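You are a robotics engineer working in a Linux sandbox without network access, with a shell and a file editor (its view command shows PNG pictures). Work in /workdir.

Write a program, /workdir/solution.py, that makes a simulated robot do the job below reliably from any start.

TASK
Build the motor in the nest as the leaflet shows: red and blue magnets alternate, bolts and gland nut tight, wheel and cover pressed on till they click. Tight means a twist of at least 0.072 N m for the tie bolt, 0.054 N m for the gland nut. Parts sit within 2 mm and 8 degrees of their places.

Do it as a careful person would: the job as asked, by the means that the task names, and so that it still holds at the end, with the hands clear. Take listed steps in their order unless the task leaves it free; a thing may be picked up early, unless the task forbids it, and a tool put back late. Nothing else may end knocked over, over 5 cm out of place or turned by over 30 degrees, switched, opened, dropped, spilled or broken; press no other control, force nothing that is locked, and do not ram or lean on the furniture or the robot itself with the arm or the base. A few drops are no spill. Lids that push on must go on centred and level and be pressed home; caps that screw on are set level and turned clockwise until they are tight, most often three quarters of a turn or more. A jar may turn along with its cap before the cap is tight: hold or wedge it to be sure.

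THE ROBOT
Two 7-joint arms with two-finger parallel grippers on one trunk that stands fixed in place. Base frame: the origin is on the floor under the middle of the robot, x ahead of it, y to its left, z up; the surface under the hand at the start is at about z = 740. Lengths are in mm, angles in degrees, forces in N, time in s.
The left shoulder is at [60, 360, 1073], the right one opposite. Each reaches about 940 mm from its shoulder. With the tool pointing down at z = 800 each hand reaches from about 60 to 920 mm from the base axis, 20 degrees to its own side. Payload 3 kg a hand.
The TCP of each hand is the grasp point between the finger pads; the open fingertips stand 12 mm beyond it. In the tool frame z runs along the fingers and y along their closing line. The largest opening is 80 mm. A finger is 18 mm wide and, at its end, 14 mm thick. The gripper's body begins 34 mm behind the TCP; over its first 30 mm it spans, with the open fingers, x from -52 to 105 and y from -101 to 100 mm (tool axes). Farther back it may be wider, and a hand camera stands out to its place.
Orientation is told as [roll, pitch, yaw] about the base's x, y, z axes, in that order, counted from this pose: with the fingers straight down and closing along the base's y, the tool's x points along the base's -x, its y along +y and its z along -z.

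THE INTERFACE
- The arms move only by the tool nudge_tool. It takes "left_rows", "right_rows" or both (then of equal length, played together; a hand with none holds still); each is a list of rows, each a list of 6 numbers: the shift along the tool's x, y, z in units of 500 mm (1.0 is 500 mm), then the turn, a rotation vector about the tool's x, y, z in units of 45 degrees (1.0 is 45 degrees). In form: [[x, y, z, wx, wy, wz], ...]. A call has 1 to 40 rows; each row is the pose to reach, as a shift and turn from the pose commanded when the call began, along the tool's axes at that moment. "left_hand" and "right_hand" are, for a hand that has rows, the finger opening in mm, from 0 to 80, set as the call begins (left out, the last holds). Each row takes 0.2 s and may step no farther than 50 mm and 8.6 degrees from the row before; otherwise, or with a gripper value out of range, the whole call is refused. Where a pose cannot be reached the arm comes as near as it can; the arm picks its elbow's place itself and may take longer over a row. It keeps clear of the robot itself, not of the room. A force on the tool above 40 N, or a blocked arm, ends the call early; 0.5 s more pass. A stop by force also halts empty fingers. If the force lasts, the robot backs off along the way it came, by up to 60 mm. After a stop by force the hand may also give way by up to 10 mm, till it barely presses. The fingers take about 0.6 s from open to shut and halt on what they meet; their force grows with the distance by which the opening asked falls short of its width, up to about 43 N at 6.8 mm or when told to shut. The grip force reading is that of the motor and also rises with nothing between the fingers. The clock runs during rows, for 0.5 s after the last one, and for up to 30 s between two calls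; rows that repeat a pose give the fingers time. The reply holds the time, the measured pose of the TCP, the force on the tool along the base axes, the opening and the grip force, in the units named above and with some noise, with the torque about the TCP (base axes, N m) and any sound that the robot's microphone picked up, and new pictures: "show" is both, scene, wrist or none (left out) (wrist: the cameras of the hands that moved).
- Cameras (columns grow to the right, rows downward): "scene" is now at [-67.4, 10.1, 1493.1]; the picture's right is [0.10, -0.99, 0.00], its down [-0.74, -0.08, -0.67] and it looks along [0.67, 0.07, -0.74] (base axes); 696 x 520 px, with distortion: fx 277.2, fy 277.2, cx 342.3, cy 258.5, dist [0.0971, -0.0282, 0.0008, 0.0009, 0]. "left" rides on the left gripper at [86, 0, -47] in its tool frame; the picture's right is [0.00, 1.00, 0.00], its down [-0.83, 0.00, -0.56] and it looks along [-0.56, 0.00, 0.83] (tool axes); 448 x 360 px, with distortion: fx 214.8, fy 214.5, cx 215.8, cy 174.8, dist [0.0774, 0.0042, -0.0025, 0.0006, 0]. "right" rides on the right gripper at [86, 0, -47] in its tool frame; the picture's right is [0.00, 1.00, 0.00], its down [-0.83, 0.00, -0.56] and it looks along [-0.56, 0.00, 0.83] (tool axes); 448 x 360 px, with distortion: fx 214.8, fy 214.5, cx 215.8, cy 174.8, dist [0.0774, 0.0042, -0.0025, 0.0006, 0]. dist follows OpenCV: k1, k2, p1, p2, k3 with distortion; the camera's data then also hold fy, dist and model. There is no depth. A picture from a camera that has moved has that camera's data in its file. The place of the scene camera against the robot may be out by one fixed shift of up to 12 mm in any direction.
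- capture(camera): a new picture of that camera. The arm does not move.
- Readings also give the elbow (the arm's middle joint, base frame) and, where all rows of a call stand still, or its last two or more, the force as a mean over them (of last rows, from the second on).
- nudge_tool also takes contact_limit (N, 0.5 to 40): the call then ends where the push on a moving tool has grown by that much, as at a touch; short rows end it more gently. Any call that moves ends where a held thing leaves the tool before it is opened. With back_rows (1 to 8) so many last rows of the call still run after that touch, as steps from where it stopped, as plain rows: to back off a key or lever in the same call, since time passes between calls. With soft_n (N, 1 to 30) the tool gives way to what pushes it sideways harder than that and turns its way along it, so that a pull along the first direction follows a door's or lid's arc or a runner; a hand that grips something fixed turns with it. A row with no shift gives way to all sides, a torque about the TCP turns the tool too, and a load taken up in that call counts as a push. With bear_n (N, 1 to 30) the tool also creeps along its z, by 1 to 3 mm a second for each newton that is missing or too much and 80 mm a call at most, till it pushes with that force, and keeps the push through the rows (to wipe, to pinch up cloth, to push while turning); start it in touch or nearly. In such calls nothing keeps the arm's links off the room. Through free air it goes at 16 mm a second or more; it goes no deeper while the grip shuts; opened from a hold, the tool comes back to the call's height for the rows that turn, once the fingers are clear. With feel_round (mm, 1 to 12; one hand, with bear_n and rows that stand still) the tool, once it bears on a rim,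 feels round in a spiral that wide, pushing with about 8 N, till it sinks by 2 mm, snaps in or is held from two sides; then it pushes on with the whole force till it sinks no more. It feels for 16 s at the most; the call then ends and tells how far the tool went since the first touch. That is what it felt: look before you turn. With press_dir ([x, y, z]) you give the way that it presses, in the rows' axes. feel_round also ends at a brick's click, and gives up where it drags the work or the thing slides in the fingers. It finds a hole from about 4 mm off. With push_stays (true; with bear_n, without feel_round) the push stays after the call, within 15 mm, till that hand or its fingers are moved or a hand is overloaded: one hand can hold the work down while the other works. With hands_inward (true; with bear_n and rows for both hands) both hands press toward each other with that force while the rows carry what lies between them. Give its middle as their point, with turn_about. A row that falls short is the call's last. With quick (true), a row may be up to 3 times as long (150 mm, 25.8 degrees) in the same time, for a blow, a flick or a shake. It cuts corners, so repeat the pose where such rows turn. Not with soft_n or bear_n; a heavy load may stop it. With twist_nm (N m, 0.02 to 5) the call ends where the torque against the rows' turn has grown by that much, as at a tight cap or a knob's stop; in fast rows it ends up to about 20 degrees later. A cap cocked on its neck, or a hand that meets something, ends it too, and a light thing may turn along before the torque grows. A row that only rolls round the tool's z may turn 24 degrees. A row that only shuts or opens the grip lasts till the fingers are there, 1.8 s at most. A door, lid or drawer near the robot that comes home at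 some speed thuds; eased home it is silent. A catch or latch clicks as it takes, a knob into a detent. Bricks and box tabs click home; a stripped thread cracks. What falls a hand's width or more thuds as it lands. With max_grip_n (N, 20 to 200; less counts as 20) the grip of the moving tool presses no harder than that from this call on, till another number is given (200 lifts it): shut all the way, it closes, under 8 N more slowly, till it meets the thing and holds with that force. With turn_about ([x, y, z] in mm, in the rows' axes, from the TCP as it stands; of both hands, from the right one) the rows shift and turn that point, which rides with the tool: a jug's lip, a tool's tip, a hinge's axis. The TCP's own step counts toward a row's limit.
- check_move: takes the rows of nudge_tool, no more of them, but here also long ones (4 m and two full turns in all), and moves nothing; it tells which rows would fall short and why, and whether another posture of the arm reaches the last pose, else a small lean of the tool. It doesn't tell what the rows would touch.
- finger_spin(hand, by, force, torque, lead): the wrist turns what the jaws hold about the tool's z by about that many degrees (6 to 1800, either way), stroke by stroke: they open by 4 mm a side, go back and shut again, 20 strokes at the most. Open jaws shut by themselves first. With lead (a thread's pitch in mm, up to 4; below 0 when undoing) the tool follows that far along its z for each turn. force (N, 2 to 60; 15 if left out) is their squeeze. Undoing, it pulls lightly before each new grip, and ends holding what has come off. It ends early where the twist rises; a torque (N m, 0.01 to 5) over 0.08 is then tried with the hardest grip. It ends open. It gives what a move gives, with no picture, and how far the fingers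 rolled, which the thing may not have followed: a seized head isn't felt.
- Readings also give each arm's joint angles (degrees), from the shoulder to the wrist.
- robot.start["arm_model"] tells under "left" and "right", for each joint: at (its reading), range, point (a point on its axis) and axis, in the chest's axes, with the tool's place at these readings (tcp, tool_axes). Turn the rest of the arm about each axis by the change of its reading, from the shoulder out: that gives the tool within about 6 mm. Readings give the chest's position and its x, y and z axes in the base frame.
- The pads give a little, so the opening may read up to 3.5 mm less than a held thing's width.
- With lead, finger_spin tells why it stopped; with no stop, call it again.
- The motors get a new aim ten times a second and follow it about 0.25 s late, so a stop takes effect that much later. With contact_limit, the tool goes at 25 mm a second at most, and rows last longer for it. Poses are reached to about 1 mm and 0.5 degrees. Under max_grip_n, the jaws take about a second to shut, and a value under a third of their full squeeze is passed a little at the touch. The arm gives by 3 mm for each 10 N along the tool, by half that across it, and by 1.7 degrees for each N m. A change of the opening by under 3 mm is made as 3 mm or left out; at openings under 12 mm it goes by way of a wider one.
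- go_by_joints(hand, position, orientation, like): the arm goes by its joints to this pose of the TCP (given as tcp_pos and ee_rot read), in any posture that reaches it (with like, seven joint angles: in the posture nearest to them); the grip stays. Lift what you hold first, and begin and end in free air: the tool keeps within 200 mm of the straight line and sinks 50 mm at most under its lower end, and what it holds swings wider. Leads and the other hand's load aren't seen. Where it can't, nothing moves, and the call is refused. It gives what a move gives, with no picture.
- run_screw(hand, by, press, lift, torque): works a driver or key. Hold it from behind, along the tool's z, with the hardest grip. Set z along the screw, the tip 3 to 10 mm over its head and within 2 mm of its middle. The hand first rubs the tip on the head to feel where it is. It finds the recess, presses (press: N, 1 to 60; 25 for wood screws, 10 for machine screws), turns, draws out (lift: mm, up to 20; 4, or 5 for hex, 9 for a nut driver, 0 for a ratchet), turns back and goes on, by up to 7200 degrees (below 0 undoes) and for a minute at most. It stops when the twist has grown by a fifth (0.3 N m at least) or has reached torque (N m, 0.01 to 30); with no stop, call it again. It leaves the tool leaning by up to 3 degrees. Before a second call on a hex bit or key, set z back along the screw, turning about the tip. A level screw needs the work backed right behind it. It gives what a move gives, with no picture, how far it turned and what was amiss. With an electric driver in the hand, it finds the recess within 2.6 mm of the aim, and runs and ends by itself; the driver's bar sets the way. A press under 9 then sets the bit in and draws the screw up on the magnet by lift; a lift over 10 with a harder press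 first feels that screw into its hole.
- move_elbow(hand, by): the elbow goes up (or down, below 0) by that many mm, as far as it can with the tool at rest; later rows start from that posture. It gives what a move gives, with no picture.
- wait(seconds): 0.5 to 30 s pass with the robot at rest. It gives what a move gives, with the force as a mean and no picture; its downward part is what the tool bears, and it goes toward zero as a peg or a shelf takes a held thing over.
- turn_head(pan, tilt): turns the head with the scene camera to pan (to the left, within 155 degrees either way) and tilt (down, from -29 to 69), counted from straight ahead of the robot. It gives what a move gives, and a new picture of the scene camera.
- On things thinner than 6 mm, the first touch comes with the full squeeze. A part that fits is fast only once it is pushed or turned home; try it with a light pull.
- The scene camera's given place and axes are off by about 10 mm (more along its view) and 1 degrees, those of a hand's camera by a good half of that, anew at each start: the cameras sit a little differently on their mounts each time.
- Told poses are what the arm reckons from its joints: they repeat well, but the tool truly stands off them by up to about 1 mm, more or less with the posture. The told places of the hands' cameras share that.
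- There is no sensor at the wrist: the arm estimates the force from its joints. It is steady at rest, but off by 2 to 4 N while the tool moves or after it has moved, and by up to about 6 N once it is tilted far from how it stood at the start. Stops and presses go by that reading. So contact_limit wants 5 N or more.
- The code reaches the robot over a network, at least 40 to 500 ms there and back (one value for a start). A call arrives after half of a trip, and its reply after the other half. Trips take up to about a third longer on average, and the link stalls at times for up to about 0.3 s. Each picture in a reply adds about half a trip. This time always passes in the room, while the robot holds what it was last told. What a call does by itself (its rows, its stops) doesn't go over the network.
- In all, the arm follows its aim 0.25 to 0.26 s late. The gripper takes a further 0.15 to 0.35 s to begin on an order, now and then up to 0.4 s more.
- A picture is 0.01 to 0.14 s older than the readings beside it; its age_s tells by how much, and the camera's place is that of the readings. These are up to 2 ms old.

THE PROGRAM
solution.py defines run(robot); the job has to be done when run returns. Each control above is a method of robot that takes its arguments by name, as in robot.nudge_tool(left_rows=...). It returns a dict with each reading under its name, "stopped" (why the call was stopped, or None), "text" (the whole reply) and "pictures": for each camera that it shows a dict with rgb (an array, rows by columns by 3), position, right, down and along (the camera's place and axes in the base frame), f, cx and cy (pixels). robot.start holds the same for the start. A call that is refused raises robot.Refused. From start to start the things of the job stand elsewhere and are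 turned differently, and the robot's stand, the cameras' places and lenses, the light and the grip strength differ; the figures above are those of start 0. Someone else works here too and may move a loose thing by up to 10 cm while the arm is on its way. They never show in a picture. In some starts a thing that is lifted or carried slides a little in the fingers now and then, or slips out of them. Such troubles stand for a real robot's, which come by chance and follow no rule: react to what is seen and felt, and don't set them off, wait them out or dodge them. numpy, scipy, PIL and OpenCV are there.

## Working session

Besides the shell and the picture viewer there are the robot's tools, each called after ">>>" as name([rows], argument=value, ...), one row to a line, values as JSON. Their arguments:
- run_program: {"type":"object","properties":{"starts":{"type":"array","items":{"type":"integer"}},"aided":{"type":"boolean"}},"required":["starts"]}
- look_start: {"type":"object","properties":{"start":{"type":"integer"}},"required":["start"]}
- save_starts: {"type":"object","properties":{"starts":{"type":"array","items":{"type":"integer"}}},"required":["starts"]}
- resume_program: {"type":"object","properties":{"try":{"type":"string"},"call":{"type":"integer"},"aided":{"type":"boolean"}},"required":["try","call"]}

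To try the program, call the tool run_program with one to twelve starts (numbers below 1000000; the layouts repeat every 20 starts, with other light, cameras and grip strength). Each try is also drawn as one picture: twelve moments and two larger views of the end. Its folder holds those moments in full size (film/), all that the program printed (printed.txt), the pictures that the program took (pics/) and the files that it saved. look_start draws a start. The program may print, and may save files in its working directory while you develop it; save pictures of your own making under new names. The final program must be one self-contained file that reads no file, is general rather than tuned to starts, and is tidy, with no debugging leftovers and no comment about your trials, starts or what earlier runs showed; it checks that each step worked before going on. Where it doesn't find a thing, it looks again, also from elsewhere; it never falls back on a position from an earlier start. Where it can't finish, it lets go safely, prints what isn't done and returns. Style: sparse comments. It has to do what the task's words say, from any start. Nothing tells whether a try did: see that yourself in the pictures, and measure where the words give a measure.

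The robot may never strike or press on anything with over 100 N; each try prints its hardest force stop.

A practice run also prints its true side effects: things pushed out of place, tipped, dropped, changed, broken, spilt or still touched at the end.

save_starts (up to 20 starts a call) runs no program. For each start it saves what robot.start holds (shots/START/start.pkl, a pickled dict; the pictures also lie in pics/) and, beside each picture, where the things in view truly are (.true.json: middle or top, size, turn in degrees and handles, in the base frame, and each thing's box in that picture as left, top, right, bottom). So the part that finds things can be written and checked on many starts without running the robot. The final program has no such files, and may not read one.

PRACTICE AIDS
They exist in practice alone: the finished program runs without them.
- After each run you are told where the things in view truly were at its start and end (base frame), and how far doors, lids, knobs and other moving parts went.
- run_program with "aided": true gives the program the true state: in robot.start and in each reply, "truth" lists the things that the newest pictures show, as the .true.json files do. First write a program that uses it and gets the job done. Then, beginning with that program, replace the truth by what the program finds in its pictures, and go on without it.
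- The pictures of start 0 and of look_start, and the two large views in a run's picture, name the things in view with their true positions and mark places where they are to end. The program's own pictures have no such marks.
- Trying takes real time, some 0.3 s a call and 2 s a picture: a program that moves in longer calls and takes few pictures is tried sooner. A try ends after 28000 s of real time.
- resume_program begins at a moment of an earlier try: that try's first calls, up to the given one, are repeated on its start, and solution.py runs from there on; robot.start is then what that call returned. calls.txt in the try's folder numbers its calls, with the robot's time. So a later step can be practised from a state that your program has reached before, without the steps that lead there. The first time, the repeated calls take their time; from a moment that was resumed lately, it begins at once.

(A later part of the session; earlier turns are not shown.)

>>> run_program(starts=[16])

```text
start 16: the program ran to its end; ended at 61 s after 44 calls; force stops 0; side effects: none; picture: runs/009_start16/film.png
truly, at the start (base frame, mm): front flange middle [412.0, 68.0, 747.0], turned -48.0 degrees; wound stator middle [430.0, -134.0, 766.0], turned 120.0 degrees; rear shield middle [508.0, 291.0, 752.0], turned -47.0 degrees; slotted rotor middle [725.0, 112.0, 797.0], turned 91.0 degrees; sealed bearing middle [650.0, 161.0, 761.0], turned -90.0 degrees; sealed bearing middle [650.0, 219.0, 761.0], turned -90.0 degrees; balance ring middle [650.0, 277.0, 761.0], turned -90.0 degrees; preload washer middle [650.0, 335.0, 758.0], turned -90.0 degrees; red magnet middle [520.0, -166.0, 759.0], turned -90.0 degrees; blue magnet middle [520.0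, -238.0, 759.0], turned -90.0 degrees; red magnet middle [520.0, -202.0, 759.0], turned -90.0 degrees; blue magnet middle [520.0, -274.0, 759.0], turned -90.0 degrees; hall board middle [535.0, -360.0, 761.0], turned -90.0 degrees; tie bolt middle [675.0, -141.0, 779.0], turned -90.0 degrees; tie bolt middle [675.0, -177.0, 779.0], turned -90.0 degrees; tie bolt middle [675.0, -213.0, 779.0], turned -90.0 degrees
truly, at the end (base frame, mm): front flange middle [412.0, 68.0, 747.0], turned -48.0 degrees; wound stator middle [430.0, -134.0, 766.0], turned 120.0 degrees; rear shield middle [508.0, 291.0, 752.0], turned -47.0 degrees; slotted rotor middle [725.0, 112.0, 797.0], turned 91.0 degrees; sealed bearing middle [650.0, 161.0, 761.0], turned -90.0 degrees; sealed bearing middle [650.0, 219.0, 761.0], turned -90.0 degrees; balance ring middle [650.0, 277.0, 761.0], turned -90.0 degrees; preload washer middle [650.0, 335.0, 758.0], turned -90.0 degrees; red magnet middle [520.0, -166.0, 759.0], turned -90.0 degrees; blue magnet middle [520.0, -238.0, 759.0], turned -90.0 degrees; red magnet middle [520.0, -202.0, 759.0], turned -90.0 degrees; blue magnet middle [520.0, -274.0, 759.0], turned -90.0 degrees; hall board middle [535.0, -360.0, 761.0], turned -90.0 degrees; tie bolt middle [675.0, -141.0, 779.0], turned -90.0 degrees; tie bolt middle [675.0, -177.0, 779.0], turned -90.0 degrees; tie bolt middle [675.0, -213.0, 779.0], turned -90.0 degrees

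      10.8 [0.2 0.  0.1] [ 0.14 -0.04  0.1 ] [ 0.5  1.1 -0.6]
      11.9 [0.2 0.  0.1] [ 0.14 -0.04  0.1 ] [ 0.3  1.1 -0.5]
      12.9 [0.2 0.  0.1] [ 0.14 -0.04  0.1 ] [ 0.4  1.1 -0.6]
step5 (0, 0, -20) 14.7 [0.3 0.  0. ] [ 0.14 -0.04  0.1 ] [ 1.  -0.7 -0.5]
      15.7 [0.2 0.  0.1] [ 0.14 -0.04  0.1 ] [ 0.9 -0.8 -0.5]
      16.9 [0.2 0.1 0. ] [ 0.14 -0.04  0.1 ] [ 0.9 -0.7 -0.5]
step5 (0.5, 0, -5) 18.1 [-0.5 -0.1 -0.4] [0.22 0.01 0.1 ] [ 0.4 -0.8 -0.1]
      19.2 [-0.4 -0.1 -0.2] [ 0.14 -0.04  0.1 ] [ 0.4 -0.9 -0.1]
      20.3 [-0.4 -0.1 -0.2] [ 0.14 -0.04  0.1 ] [ 0.4 -0.9  0. ]
step5 (0, 0.4, -5) 21.6 [-0.3 -0.3  0. ] [0.22 0.01 0.1 ] [ 0.6 -0.9 -0.3]
      22.7 [-0.3 -0.3  0.2] [ 0.14 -0.04  0.1 ] [ 0.7 -0.9 -0.4]
      23.8 [-0.3 -0.3  0.2] [ 0.14 -0.04  0.1 ] [ 0.7 -0.9 -0.3]
step5 (0, 0, 30) 25.9 [-0.3 -0.2 -0.1] [ 0.14 -0.04  0.1 ] [ 0.6 -0.3 -0.3]
      27.0 [-0.4 -0.3 -0.1] [ 0.14 -0.04  0.1 ] [ 0.7 -0.4 -0.3]
      28.1 [-0.4 -0.3 -0.1] [ 0.14 -0.04  0.1 ] [ 0.7 -0.4 -0.2]
limit (0, 0, -20) 29.8 [-0.2 -0.4 -0.4] [ 0.14 -0.04  0.1 ] [ 1.1 -0.4  0.2]
      30.8 [-0.2 -0.3 -0.4] [ 0.14 -0.04  0.1 ] [ 1.1 -0.3  0.2]
limit (0.5, 0, -5) 31.9 [ 0.  -0.2 -0.4] [0.22 0.01 0.1 ] [ 1.3  0.  -0.3]
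      33.0 [ 0.  -0.2 -0.4] [ 0.14 -0.04  0.1 ] [ 1.8  0.4 -0.3]
limit (0, 0.4, -5) 34.1 [-0.3 -0.5 -0.1] [0.22 0.01 0.1 ] [0.7 0.2 0.9]
      35.2 [-0.2 -0.5  0. ] [ 0.14 -0.04  0.1 ] [0.9 0.3 0.9]
limit (0, 0, 30) 37.3 [-0.4 -0.2 -0.4] [ 0.14 -0.04  0.1 ] [0.6 0.2 0. ]
      38.4 [-0.3 -0.2 -0.2] [ 0.14 -0.04  0.1 ] [0.7 0.  0.1]
slow (0, 0, -30) 41.7 [-0.1 -0.2  0. ] [0.22 0.01 0.1 ] [ 0.7 -1.6  0. ]
      42.8 [-0.1 -0.2 -0.1] [ 0.14 -0.04  0.1 ] [ 0.7 -1.5  0. ]
slow (0, 0, 30) 46.0 [ 0.3 -0.3  0.3] [ 0.14 -0.04  0.1 ] [ 1.4 -0.2  0.4]
      47.2 [ 0.2 -0.3  0.1] [ 0.14 -0.04  0.1 ] [ 1.3 -0.1  0.4]
reach 50.3 [-0.4  0.1 -0.1] [ 0.15 -0.16  0.  ] [ 1.1  1.6 -0.5]
      51.4 [-0.4  0.2 -0.1] [ 0.25 -0.2   0.  ] [ 1.1  1.7 -0.4]
      52.5 [-0.4  0.2 -0.1] [ 0.25 -0.2   0.  ] [ 1.2  1.7 -0.3]
      53.6 [-0.4  0.1 -0.1] [ 0.25 -0.2   0.  ] [ 1.2  1.7 -0.4]
step5 (0, 0, -20) 55.2 [-0.6 -0.1 -0.1] [ 0.25 -0.2   0.  ] [-0.4 -0.3  1.8]
      56.4 [-0.6  0.   0. ] [ 0.25 -0.2   0.  ] [-0.3 -0.3  1.6]
      57.4 [-0.6  0.  -0.1] [ 0.15 -0.16  0.  ] [-0.4 -0.3  1.6]
step5 (0, 0, 20) 59.1 [0.3 0.  0. ] [ 0.15 -0.16  0.  ] [ 0.8 -0.5 -1.1]
      60.2 [ 0.3  0.  -0.3] [ 0.25 -0.2   0.  ] [ 0.7 -0.5 -1.1]
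      61.3 [ 0.3  0.  -0.2] [ 0.25 -0.2   0.  ] [ 0.6 -0.5 -1.2]
```

```bash
cd /workdir; ls; ls dev runs; wc -l dev/*.py
```

```text
dev
pics
runs
shots
solution.py
start0
summ.py
tab.py
dev:
base.py
dv.py
e1.py
fix16.pkl
h_dev.py
meas.py
mk.py
nests.pkl
qcal.py
sheet.py
survey.pkl
survey2.pkl
t1.py
t2.py
t3.py
t4.py
t5.py
v1_geom.py
v2_parts.py
v3_arm.py
v4_job.py
v5_skills.py
x.py
x1.py
x2.py

runs:
002_start3
003_start19
004_start16
005_start16
006_start16
007_start16
008_start16
009_start16
   53 dev/base.py
   37 dev/dv.py
   21 dev/e1.py
   42 dev/h_dev.py
   17 dev/meas.py
   11 dev/mk.py
   39 dev/qcal.py
   12 dev/sheet.py
   26 dev/t1.py
   15 dev/t2.py
   30 dev/t3.py
   16 dev/t4.py
   25 dev/t5.py
  361 dev/v1_geom.py
   55 dev/v2_parts.py
  152 dev/v3_arm.py
  194 dev/v4_job.py
   54 dev/v5_skills.py
   33 dev/x.py
   28 dev/x1.py
   18 dev/x2.py
 1239 total
```

```bash
cd /workdir/dev; cat v1_geom.py v2_parts.py
```

```text
"""Builds the brushless motor in its nest, following the leaflet's steps."""
import itertools

import cv2
import numpy as np
from scipy.optimize import least_squares
from scipy.spatial.transform import Rotation


# ---------------------------------------------------------------- poses

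def pose(x=0.0, y=0.0, z=0.0, yaw=0.0, roll=0.0, pitch=0.0):
    T = np.eye(4)
    T[:3, :3] = Rotation.from_euler("xyz", [roll, pitch, yaw], degrees=True).as_matrix()
    T[:3, 3] = x, y, z
    return T


def twist(v):
    """Pose from a shift and a rotation vector in degrees."""
    T = np.eye(4)
    T[:3, :3] = Rotation.from_rotvec(v[3:6], degrees=True).as_matrix()
    T[:3, 3] = v[:3]
    return T


def untwist(T):
    return np.r_[T[:3, 3], Rotation.from_matrix(T[:3, :3]).as_rotvec(degrees=True)]


def inv(T):
    out = np.eye(4)
    out[:3, :3] = T[:3, :3].T
    out[:3, 3] = -T[:3, :3].T @ T[:3, 3]
    return out


def apply(T, points):
    return np.asarray(points, float) @ T[:3, :3].T + T[:3, 3]


def shifted(T, x=0.0, y=0.0, z=0.0):
    out = T.copy()
    out[:3, 3] += x, y, z
    return out


def wrap(angle, period=360.0):
    return (angle + period / 2) % period - period / 2


def yaw_of(T):
    return np.degrees(np.arctan2(-T[0, 1], T[1, 1]))


def tilt_of(T):
    return np.degrees(np.arccos(np.clip(T[2, 2], -1, 1)))


def apart(A, B):
    return float(np.hypot(*(A[:2, 3] - B[:2, 3])))


DOWN = np.diag([-1.0, 1.0, -1.0, 1.0])


# ---------------------------------------------------------------- shapes

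class Disc:
    def __init__(self, r, x=0.0, y=0.0):
        self.r, self.c = r, np.array([x, y], float)
        self.reach = r + np.hypot(x, y)

    def outside(self, q):
        return np.hypot(q[..., 0] - self.c[0], q[..., 1] - self.c[1]) - self.r

    def rim(self, step):
        n = 4 * max(3, int(np.pi * self.r / step / 2))
        a = (np.arange(n) + 0.5) * 2 * np.pi / n
        out = np.c_[np.cos(a), np.sin(a)]
        return self.c + self.r * out, out

    def sides(self, eye):
        d = eye[:2] - self.c
        if np.hypot(*d) < 1.2 * self.r:
            return np.zeros((0, 2)), np.zeros((0, 2))
        a = np.arctan2(d[1], d[0]) + np.arccos(self.r / np.hypot(*d)) * np.array([-1, 1])
        out = np.c_[np.cos(a), np.sin(a)]
        return self.c + self.r * out, out


class Poly:
    """Convex outline, corners given anticlockwise."""

    def __init__(self, corners):
        self.p = np.array(corners, float)
        self.d = np.roll(self.p, -1, 0) - self.p
        self.n = np.c_[self.d[:, 1], -self.d[:, 0]] / np.linalg.norm(self.d, axis=1)[:, None]
        self.h = (self.n * self.p).sum(1)
        self.reach = np.linalg.norm(self.p, axis=1).max()

    def outside(self, q):
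        return (q[..., :2] @ self.n.T - self.h).max(-1)

    def rim(self, step):
        points, out = [], []
        for p, d, n in zip(self.p, self.d, self.n):
            length = np.hypot(*d)
            k = max(1, int((length - 1.5) / step))
            along = 0.5 + (np.arange(k) - (k - 1) / 2) * step / length
            points.append(p + along[:, None] * d)
            out.append(np.tile(n, (k, 1)))
        return np.vstack(points), np.vstack(out)

    def sides(self, eye):
        front = self.n @ eye[:2] > self.h
        edge = front != np.roll(front, 1)
        out = self.n + np.roll(self.n, 1, 0)
        return self.p[edge], (out / np.linalg.norm(out, axis=1)[:, None])[edge]


def box(a, b, x=0.0, y=0.0, cut=0.0):
    """Rectangle of half sizes a, b, its corners cut by that much."""
    if not cut:
        return Poly([(x + a, y - b), (x + a, y + b), (x - a, y + b), (x - a, y - b)])
    quarter = [(a, b - cut), (a - cut, b)]
    half = quarter + [(-u, v) for u, v in quarter[::-1]]
    return Poly(np.array(half + [(-u, -v) for u, v in half]) + (x, y))


def ngon(n, flat, turn=0.0):
    a = np.radians(turn + (np.arange(n) + 0.5) * 360 / n)
    return Poly(flat / np.cos(np.pi / n) * np.c_[np.cos(a), np.sin(a)])


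class Slab:
    """An upright prism. show: its edges worth matching (top, sides, bottom, hole rims, hole floors)."""

    def __init__(self, outline, z0, z1, show="", holes=()):
        self.outline, self.z0, self.z1, self.show = outline, z0, z1, show
        self.holes = [h if isinstance(h, tuple) else (h, z0) for h in holes]

    def hides(self, points, eye, grow):
        n = int(np.clip((self.z1 - self.z0) / 2.0, 3, 14))
        levels = np.linspace(self.z0 + 0.1, self.z1 - 0.1, n)
        ray = eye - points
        t = (levels - points[:, 2:]) / (ray[:, 2:] + 1e-9)
        q = points[:, None, :2] + t[..., None] * ray[:, None, :2]
        inside = (t > 0.003) & (t < 1) & (self.outline.outside(q) < grow)
        for hole, floor in self.holes:
            inside &= ~((hole.outside(q) < -grow) & (levels >= floor))
        return inside.any(1)


class Shape:
    """A thing made of slabs, with further marks (outline, z) on its faces."""

    def __init__(self, *slabs, marks=(), step=1.2):
        self.slabs, self.step = slabs, step
        rims = list(marks)
        for s in slabs:
            rims += [(s.outline, z) for key, z in (("t", s.z1), ("b", s.z0)) if key in s.show]
            rims += [(h, s.z1) for h, _ in s.holes if "h" in s.show]
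            rims += [(h, floor) for h, floor in s.holes if "f" in s.show]
        self.rims = []
        for outline, z in rims:
            p, out = outline.rim(step)
            zero = np.zeros(len(p))
            self.rims.append((np.c_[p, zero + z], np.c_[-out[:, 1], out[:, 0], zero], np.c_[out, zero]))
        self.radius = max(s.outline.reach for s in slabs)
        self.height = max(s.z1 for s in slabs)

    def hides(self, points, eye, grow):
        return np.any([s.hides(points, eye, grow) for s in self.slabs], 0)

    def edges(self, eye):
        """Points, tangents, outward normals and curve numbers of the edges seen from eye."""
        curves = list(self.rims)
        for s in self.slabs:
            if "s" in s.show:
                p, out = s.outline.sides(eye)
                z = np.arange(s.z0 + 1, s.z1 - 0.5, 1.5 * self.step)
                n = len(p) * len(z)
                curves.append((np.c_[np.repeat(p, len(z), 0), np.tile(z, len(p))], np.tile([0, 0, 1.0], (n, 1)),
                               np.c_[np.repeat(out, len(z), 0), np.zeros(n)]))
        ids = np.concatenate([np.full(len(c[0]), i) for i, c in enumerate(curves)])
        P, T, N = (np.vstack([c[k] for c in curves]) for k in range(3))
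        seen = ~self.hides(P, eye, -0.25)
        return P[seen], T[seen], N[seen], ids[seen]


def fingers_shape(gap):
    """The fingers in the tool's frame, as far as they hide things from the hand's camera."""
    return Shape(*(Slab(box(a, b, 0, side * (gap / 2 + b + inset)), z0, z1)
                   for side in (-1, 1) for a, b, inset, z0, z1 in ((10, 8.5, -1, -12, 12.5), (11.5, 13, 0, -36, -10))))


# ---------------------------------------------------------------- pictures

class View:
    """One picture; told is the camera's pose as reported, camera the corrected one."""

    def __init__(self, picture, fix=np.eye(4), tool=None, gap=None):
        self.rgb = picture["rgb"]
        self.image = self.rgb.astype(np.float32)
        self.f = np.array([picture["f"], picture.get("fy", picture["f"])])
        self.c = np.array([picture["cx"], picture["cy"]])
        self.dist = np.array(picture.get("dist", np.zeros(5)), float)
        self.told = np.eye(4)
        axes = np.array([picture["right"], picture["down"], picture["along"]]).T
        self.told[:3, :3] = Rotation.from_matrix(axes).as_matrix()
        self.told[:3, 3] = picture["position"]
        self.camera, self.tool, self.gap = self.told @ fix, tool, gap
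        self.size = np.array(self.rgb.shape[1::-1])
        self._fields = {}
        grey = self.image.mean(2)
        self.noise = max(0.4, 1.48 * np.median(np.abs(cv2.Laplacian(grey, cv2.CV_32F))) / 3.0)

    def pixels(self, q):
        """Pixels of points given in the camera's frame."""
        depth = np.maximum(q[..., 2], 1e-3)
        x, y = np.clip(q[..., 0] / depth, -1.9, 1.9), np.clip(q[..., 1] / depth, -1.9, 1.9)
        k1, k2, p1, p2, k3 = self.dist
        r2 = np.minimum(x * x + y * y, 2.6)
        g = 1 + r2 * (k1 + r2 * (k2 + r2 * k3))
        return np.stack([x * g + 2 * p1 * x * y + p2 * (r2 + 2 * x * x),
                         y * g + p1 * (r2 + 2 * y * y) + 2 * p2 * x * y], -1) * self.f + self.c

    def project(self, points):
        return self.pixels(apply(inv(self.camera), points))

    def on_level(self, uv, z):
        K = np.array([[self.f[0], 0, self.c[0]], [0, self.f[1], self.c[1]], [0, 0, 1]])
        n = cv2.undistortPoints(np.asarray(uv, float).reshape(-1, 1, 2), K, self.dist).reshape(-1, 2)
        rays = np.c_[n, np.ones(len(n))] @ self.camera[:3, :3].T
        return self.camera[:3, 3] + rays * (z - self.camera[2, 3]) / np.minimum(rays[:, 2:], -1e-3)

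    def within(self, uv, border=3):
        return ((uv >= border) & (uv <= self.size - 1 - border)).all(-1)

    def field(self, blur):
        """Edge strength by direction, as a vector at twice the edge's angle, of length below 1."""
        if blur not in self._fields:
            soft = cv2.GaussianBlur(self.image, (0, 0), blur)
            gx, gy = (cv2.Sobel(soft, cv2.CV_32F, *d, ksize=3) / 8 for d in ((1, 0), (0, 1)))
            xx, yy, xy = (gx * gx).mean(2), (gy * gy).mean(2), (gx * gy).mean(2)
            level = (0.03 * soft.mean(2) + 1.0) / np.hypot(blur, 1.0) + 0.7 * self.noise / blur ** 2
            self._fields[blur] = np.dstack([xx - yy, 2 * xy]) / (xx + yy + level ** 2)[..., None]
        return self._fields[blur]


def sample(image, uv):
    flat = uv.reshape(-1, uv.shape[-2], 2).astype(np.float32)
    out = cv2.remap(image, flat, None, cv2.INTER_LINEAR, borderMode=cv2.BORDER_REPLICATE)
    return out.reshape(uv.shape[:-1] + image.shape[2:])


def unhidden(view, points, others=()):
    """Which points (base frame) neither the fingers nor the other things hide."""
    seen = np.ones(len(points), bool)
    if view.tool is not None:
        others = [*others, (fingers_shape(view.gap), view.tool)]
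    for shape, T in others:
        back = inv(T)
        seen &= ~shape.hides(apply(back, points), apply(back, view.camera[:3, 3]), 0.6)
    return seen


def visible_edges(view, shape, Q, others):
    """The edges that show with the shape at Q (camera frame): points, outward normals, curves, pixels, pixel normals."""
    P, T, N, ids = shape.edges(inv(Q)[:3, 3])
    uv = view.pixels(apply(Q, P))
    d = view.pixels(apply(Q, P + 0.1 * T)) - uv
    n = np.c_[d[:, 1], -d[:, 0]] / (np.linalg.norm(d, axis=1)[:, None] + 1e-9)
    keep = view.within(uv) & unhidden(view, apply(view.camera @ Q, P), others)
    return P[keep], N[keep], ids[keep], uv[keep], n[keep]


def nearest_edges(view, uv, n, window):
    """Offset along n to the best edge within the window, and a weight from its contrast."""
    steps = np.arange(-window - 1.5, window + 1.51, 0.5)
    t = np.c_[-n[:, 1], n[:, 0]]
    line = uv[:, None] + steps[None, :, None] * n[:, None]
    profile = sum(sample(view.image, line + k * t[:, None]) for k in (-1.2, -0.4, 0.4, 1.2)) / 4
    slope = (profile[:, 4:] + 2 * profile[:, 3:-1] - 2 * profile[:, 1:-3] - profile[:, :-4]) / 4
    g = np.sqrt((slope ** 2).mean(2))
    at = steps[3:-3]
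    mid = g[:, 1:-1]
    peaks = np.where((mid >= g[:, :-2]) & (mid >= g[:, 2:]), mid, 0)
    k = (np.sqrt(peaks) * np.exp(-0.5 * (at / (0.7 * window)) ** 2)).argmax(1)
    i = np.arange(len(k))
    a, b, c = g[i, k], g[i, k + 1], g[i, k + 2]
    offset = at[k] + 0.25 * (a - c) / np.minimum(a - 2 * b + c, -1e-6)
    level = 0.035 * profile.mean((1, 2)) + 0.8 * view.noise + 0.5
    strength = peaks[i, k] ** 2
    return np.clip(offset, -window - 1, window + 1), strength / (strength + level ** 2)


class Fit:
    def __init__(self, x, score, count, spread):
        self.x, self.score, self.count, self.spread = x, score, count, spread


def refine(views, shape, place, x0, sigma, others=(), windows=(4, 3, 2, 1.5, 1.5), start=None, slack=0.3):
    """Fits the numbers x, where place(x, view) is the shape's pose in the camera's frame, to the pictures' edges.

    x0 and sigma are the prior; each curve may also grow or shrink by about slack mm."""
    x0, sigma = np.array(x0, float), np.array(sigma, float)
    x = x0.copy() if start is None else np.array(start, float)
    m, curves = len(x), len(shape.rims) + len(shape.slabs)
    grown = np.zeros(curves)
    prior = np.r_[1 / sigma ** 2, np.full(curves, 1 / slack ** 2)]
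    for window in windows:
        rows = []
        for view in views:
            Q = place(x, view)
            P, N, ids, _, n = visible_edges(view, shape, Q, others)
            if len(P) < 4:
                continue
            P = P + N * grown[ids, None]
            uv = view.pixels(apply(Q, P))
            J = np.zeros((len(P), m + curves))
            for k in range(m):
                moved = view.pixels(apply(place(x + 0.01 * np.eye(m)[k], view), P))
                J[:, k] = ((moved - uv) * n).sum(1) / 0.01
            J[np.arange(len(P)), m + ids] = ((view.pixels(apply(Q, P + 0.01 * N)) - uv) * n).sum(1) / 0.01
            rows.append((J, *nearest_edges(view, uv, n, window)))
        if not rows:
            return Fit(x, 0.0, 0, sigma)
        J, r, w = (np.concatenate(c) for c in zip(*rows))
        step = np.zeros(m + curves)
        for scale in (0.6, 0.4, 0.3):
            weight = w / (1 + ((r - J @ step) / (scale * window)) ** 2) ** 2
            H = J.T @ (J * weight[:, None]) + np.diag(prior)
            step = np.linalg.solve(H, J.T @ (weight * r) - prior * np.r_[x - x0, grown])
        x, grown = x + step[:m], grown + step[m:]
    score = float(np.mean(w * np.exp(-0.5 * ((r - J @ step) / 0.7) ** 2)))
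    fit = Fit(x, score, len(r), np.sqrt(np.diag(np.linalg.inv(H))[:m]))
    fit.grown = grown
    return fit


def scan(view, shape, T, span, step, yaws=(0.0,), others=(), blur=1.2, most=160):
    """Scores of the shape moved from T over a level grid and turned: [(score, x, y, yaw)], best first."""
    g = np.arange(-int(span / step), int(span / step) + 1) * step
    shifts = np.array([(x, y, 0.0) for x in g for y in g])
    back = inv(view.camera)
    found = []
    for yaw in yaws:
        Q = back @ T @ pose(yaw=yaw)
        P, _, _, _, n = visible_edges(view, shape, Q, others)
        if len(P) < 12:
            continue
        pick = np.linspace(0, len(P) - 1, min(most, len(P))).astype(int)
        P, n = P[pick], n[pick]
        uv = view.pixels(apply(Q, P)[None] + (shifts @ back[:3, :3].T)[:, None])
        along = np.c_[n[:, 0] ** 2 - n[:, 1] ** 2, 2 * n[:, 0] * n[:, 1]]
        score = ((sample(view.field(blur), uv) * along).sum(-1) * view.within(uv, 1)).mean(1)
        k = score.argmax()
        found.append((float(score[k]), shifts[k, 0], shifts[k, 1], yaw))
    return sorted(found, reverse=True)


# ---------------------------------------------------------------- the kit (mm; z = 0 is a thing's underside)

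def corners(d):
    return [(d, d), (-d, d), (-d, -d), (d, -d)]


BOLT_HOLES = corners(23.5)
SLOTS = [(11.8, 0.0), (0.0, 11.8), (-11.8, 0.0), (0.0, -11.8)]

NEST = Shape(Slab(box(61, 61), 0, 6, "t"),
             Slab(box(42.5, 42.5, cut=6), 6, 40, "ts", [(Disc(19.5), 36.2), Disc(5.3)]),
             *(Slab(box(*((4.6, 6.5, s * 35, t * 20.7) if k else (6.5, 4.6, t * 20.7, s * 35))), 40, 45)
               for k in (0, 1) for s in (-1, 1) for t in (-1, 1)),
             marks=[(Disc(19.5), 40), (Disc(5.3), 36.2)], step=2.0)
FLANGE = Shape(Slab(box(30, 30, cut=3), 0, 10, "ts", [(Disc(13.2), 6), Disc(7)]),
               Slab(Disc(24.7), 10, 13.5, "", [Disc(13.6)]),
               marks=[(Disc(14.2), 13.5), (Disc(7.1), 6), (Disc(24), 13.7), *((Disc(2.2, *c), 10) for c in BOLT_HOLES)])
SHIELD = Shape(Slab(box(30, 30, cut=3), 0, 12.3, "ts", [Disc(6)]),
               Slab(Disc(23.9), 12.3, 16.2, "th", [Disc(21.6)]),
               *(Slab(Disc(2.6, *c), 12.3, 17) for c in corners(11.3)),
               *(Slab(Disc(1.3, *c), 17, 23.5) for c in corners(11.3)),
               marks=[(Disc(6), 12.5), *((Disc(2.55, *c), 12.3) for c in BOLT_HOLES)])
ROTOR = Shape(Slab(Disc(4.8), 0, 43), Slab(Disc(16.4), 43, 76.5, "ts"), Slab(Disc(4.8), 76.5, 107, "s"),
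              Slab(Disc(3), 107, 115),
              marks=[(box(6.2, 2.2, x, y) if y else box(2.2, 6.2, x, y), 76.7) for x, y in SLOTS], step=1.0)
STATOR = Shape(Slab(box(29.7, 29.7, cut=17), 0, 52, "tsbh", [Disc(24.8)]), Slab(Disc(24.8), 4, 44, "", [Disc(17.5)]),
               Slab(box(2, 8, -32), 30, 42), step=1.6)
BEARING = Shape(Slab(Disc(12.8), 0, 8, "tb", [Disc(5)]), marks=[(Disc(10.7), 8), (Disc(6.9), 8), (Disc(4.9), 8)])
RING = Shape(Slab(Disc(16), 0.3, 3, "tb"), Slab(Disc(8), 3, 7.8, "th", [Disc(4.9)]))
WASHER = Shape(Slab(Disc(12), 0, 1.4, "t", [Disc(5.3)]))
MAGNET = Shape(Slab(box(6, 2), 0, 29.5, "ts"), step=0.7)
BOLT = Shape(Slab(Disc(2.4), 0, 66, "s"), Slab(Disc(4.4), 66, 70, "tsb"), step=0.7)
BOARD = Shape(Slab(Disc(20.3), 0, 1.6, "t", [Disc(6.5)]), Slab(box(2.8, 6.2, -16), 1.6, 7.6, "t"),
              marks=[(Disc(3.1, *c), 1.6) for c in corners(11.3)])
WHEEL = Shape(Slab(Disc(12), 0, 9, "tsb"), Slab(Disc(6.5), 9, 10, "h", [Disc(3)]), step=1.0)
COVER = Shape(Slab(Disc(26.6), 0, 21.3, "tsb"), Slab(Disc(25), 21.3, 23), Slab(Disc(7.5), 23, 32, "th", [Disc(4.8)]),
              step=1.6)
NUT = Shape(Slab(Disc(11.8), 0, 11, "sb"), Slab(Disc(11), 11, 15, "th", [Disc(3.8)]), step=1.0)
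DRIVER = Shape(Slab(Disc(3), 0, 62, "s"), Slab(Disc(13), 62, 86), Slab(box(4, 5, -24), 64, 78),
               Slab(box(19.5, 19.5, cut=3), 86, 201, "s"), step=1.6,
               marks=[(box(5, 1), 201), (box(1, 5), 201)])

# Fixtures in the nest's frame.
TRAY = Shape(Slab(box(22, 110, 80, 298), 0, 8, "t"), step=4)
MAGNET_RACK = Shape(Slab(box(16, 72, -50, -170), 0, 16, "t"), step=4)
BOLT_RACK = Shape(Slab(box(14, 72, 105, -145), 0, 46, "t"), step=4)
TOOL_STAND = Shape(Slab(box(35, 95, 100, -350), 0, 70, "t"), step=4)
ROTOR_STAND = Shape(Slab(box(26, 26, 75, 125, cut=5), 0, 44, "th", [Disc(5.3, 75, 125)]), step=2)
BOARD_STAND = Shape(Slab(Disc(21, -35, -310), 0, 6), Slab(Disc(9, -35, -310), 6, 16.8))
FIXTURES = [NEST, TRAY, MAGNET_RACK, BOLT_RACK, TOOL_STAND, ROTOR_STAND, BOARD_STAND]
KEEP_OFF = Shape(Slab(Disc(17, 100, -395), 0, 198), Slab(box(100, 130, 395, 450), 0, 110),
                 Slab(box(900, 50, 0, 705), 0, 900), Slab(box(50, 900, 525, 0), 0, 900),
                 *(Slab(box(60, 245, 255 + 13 * k, 0), 0, 20 * k + 15) for k in range(13)))
```

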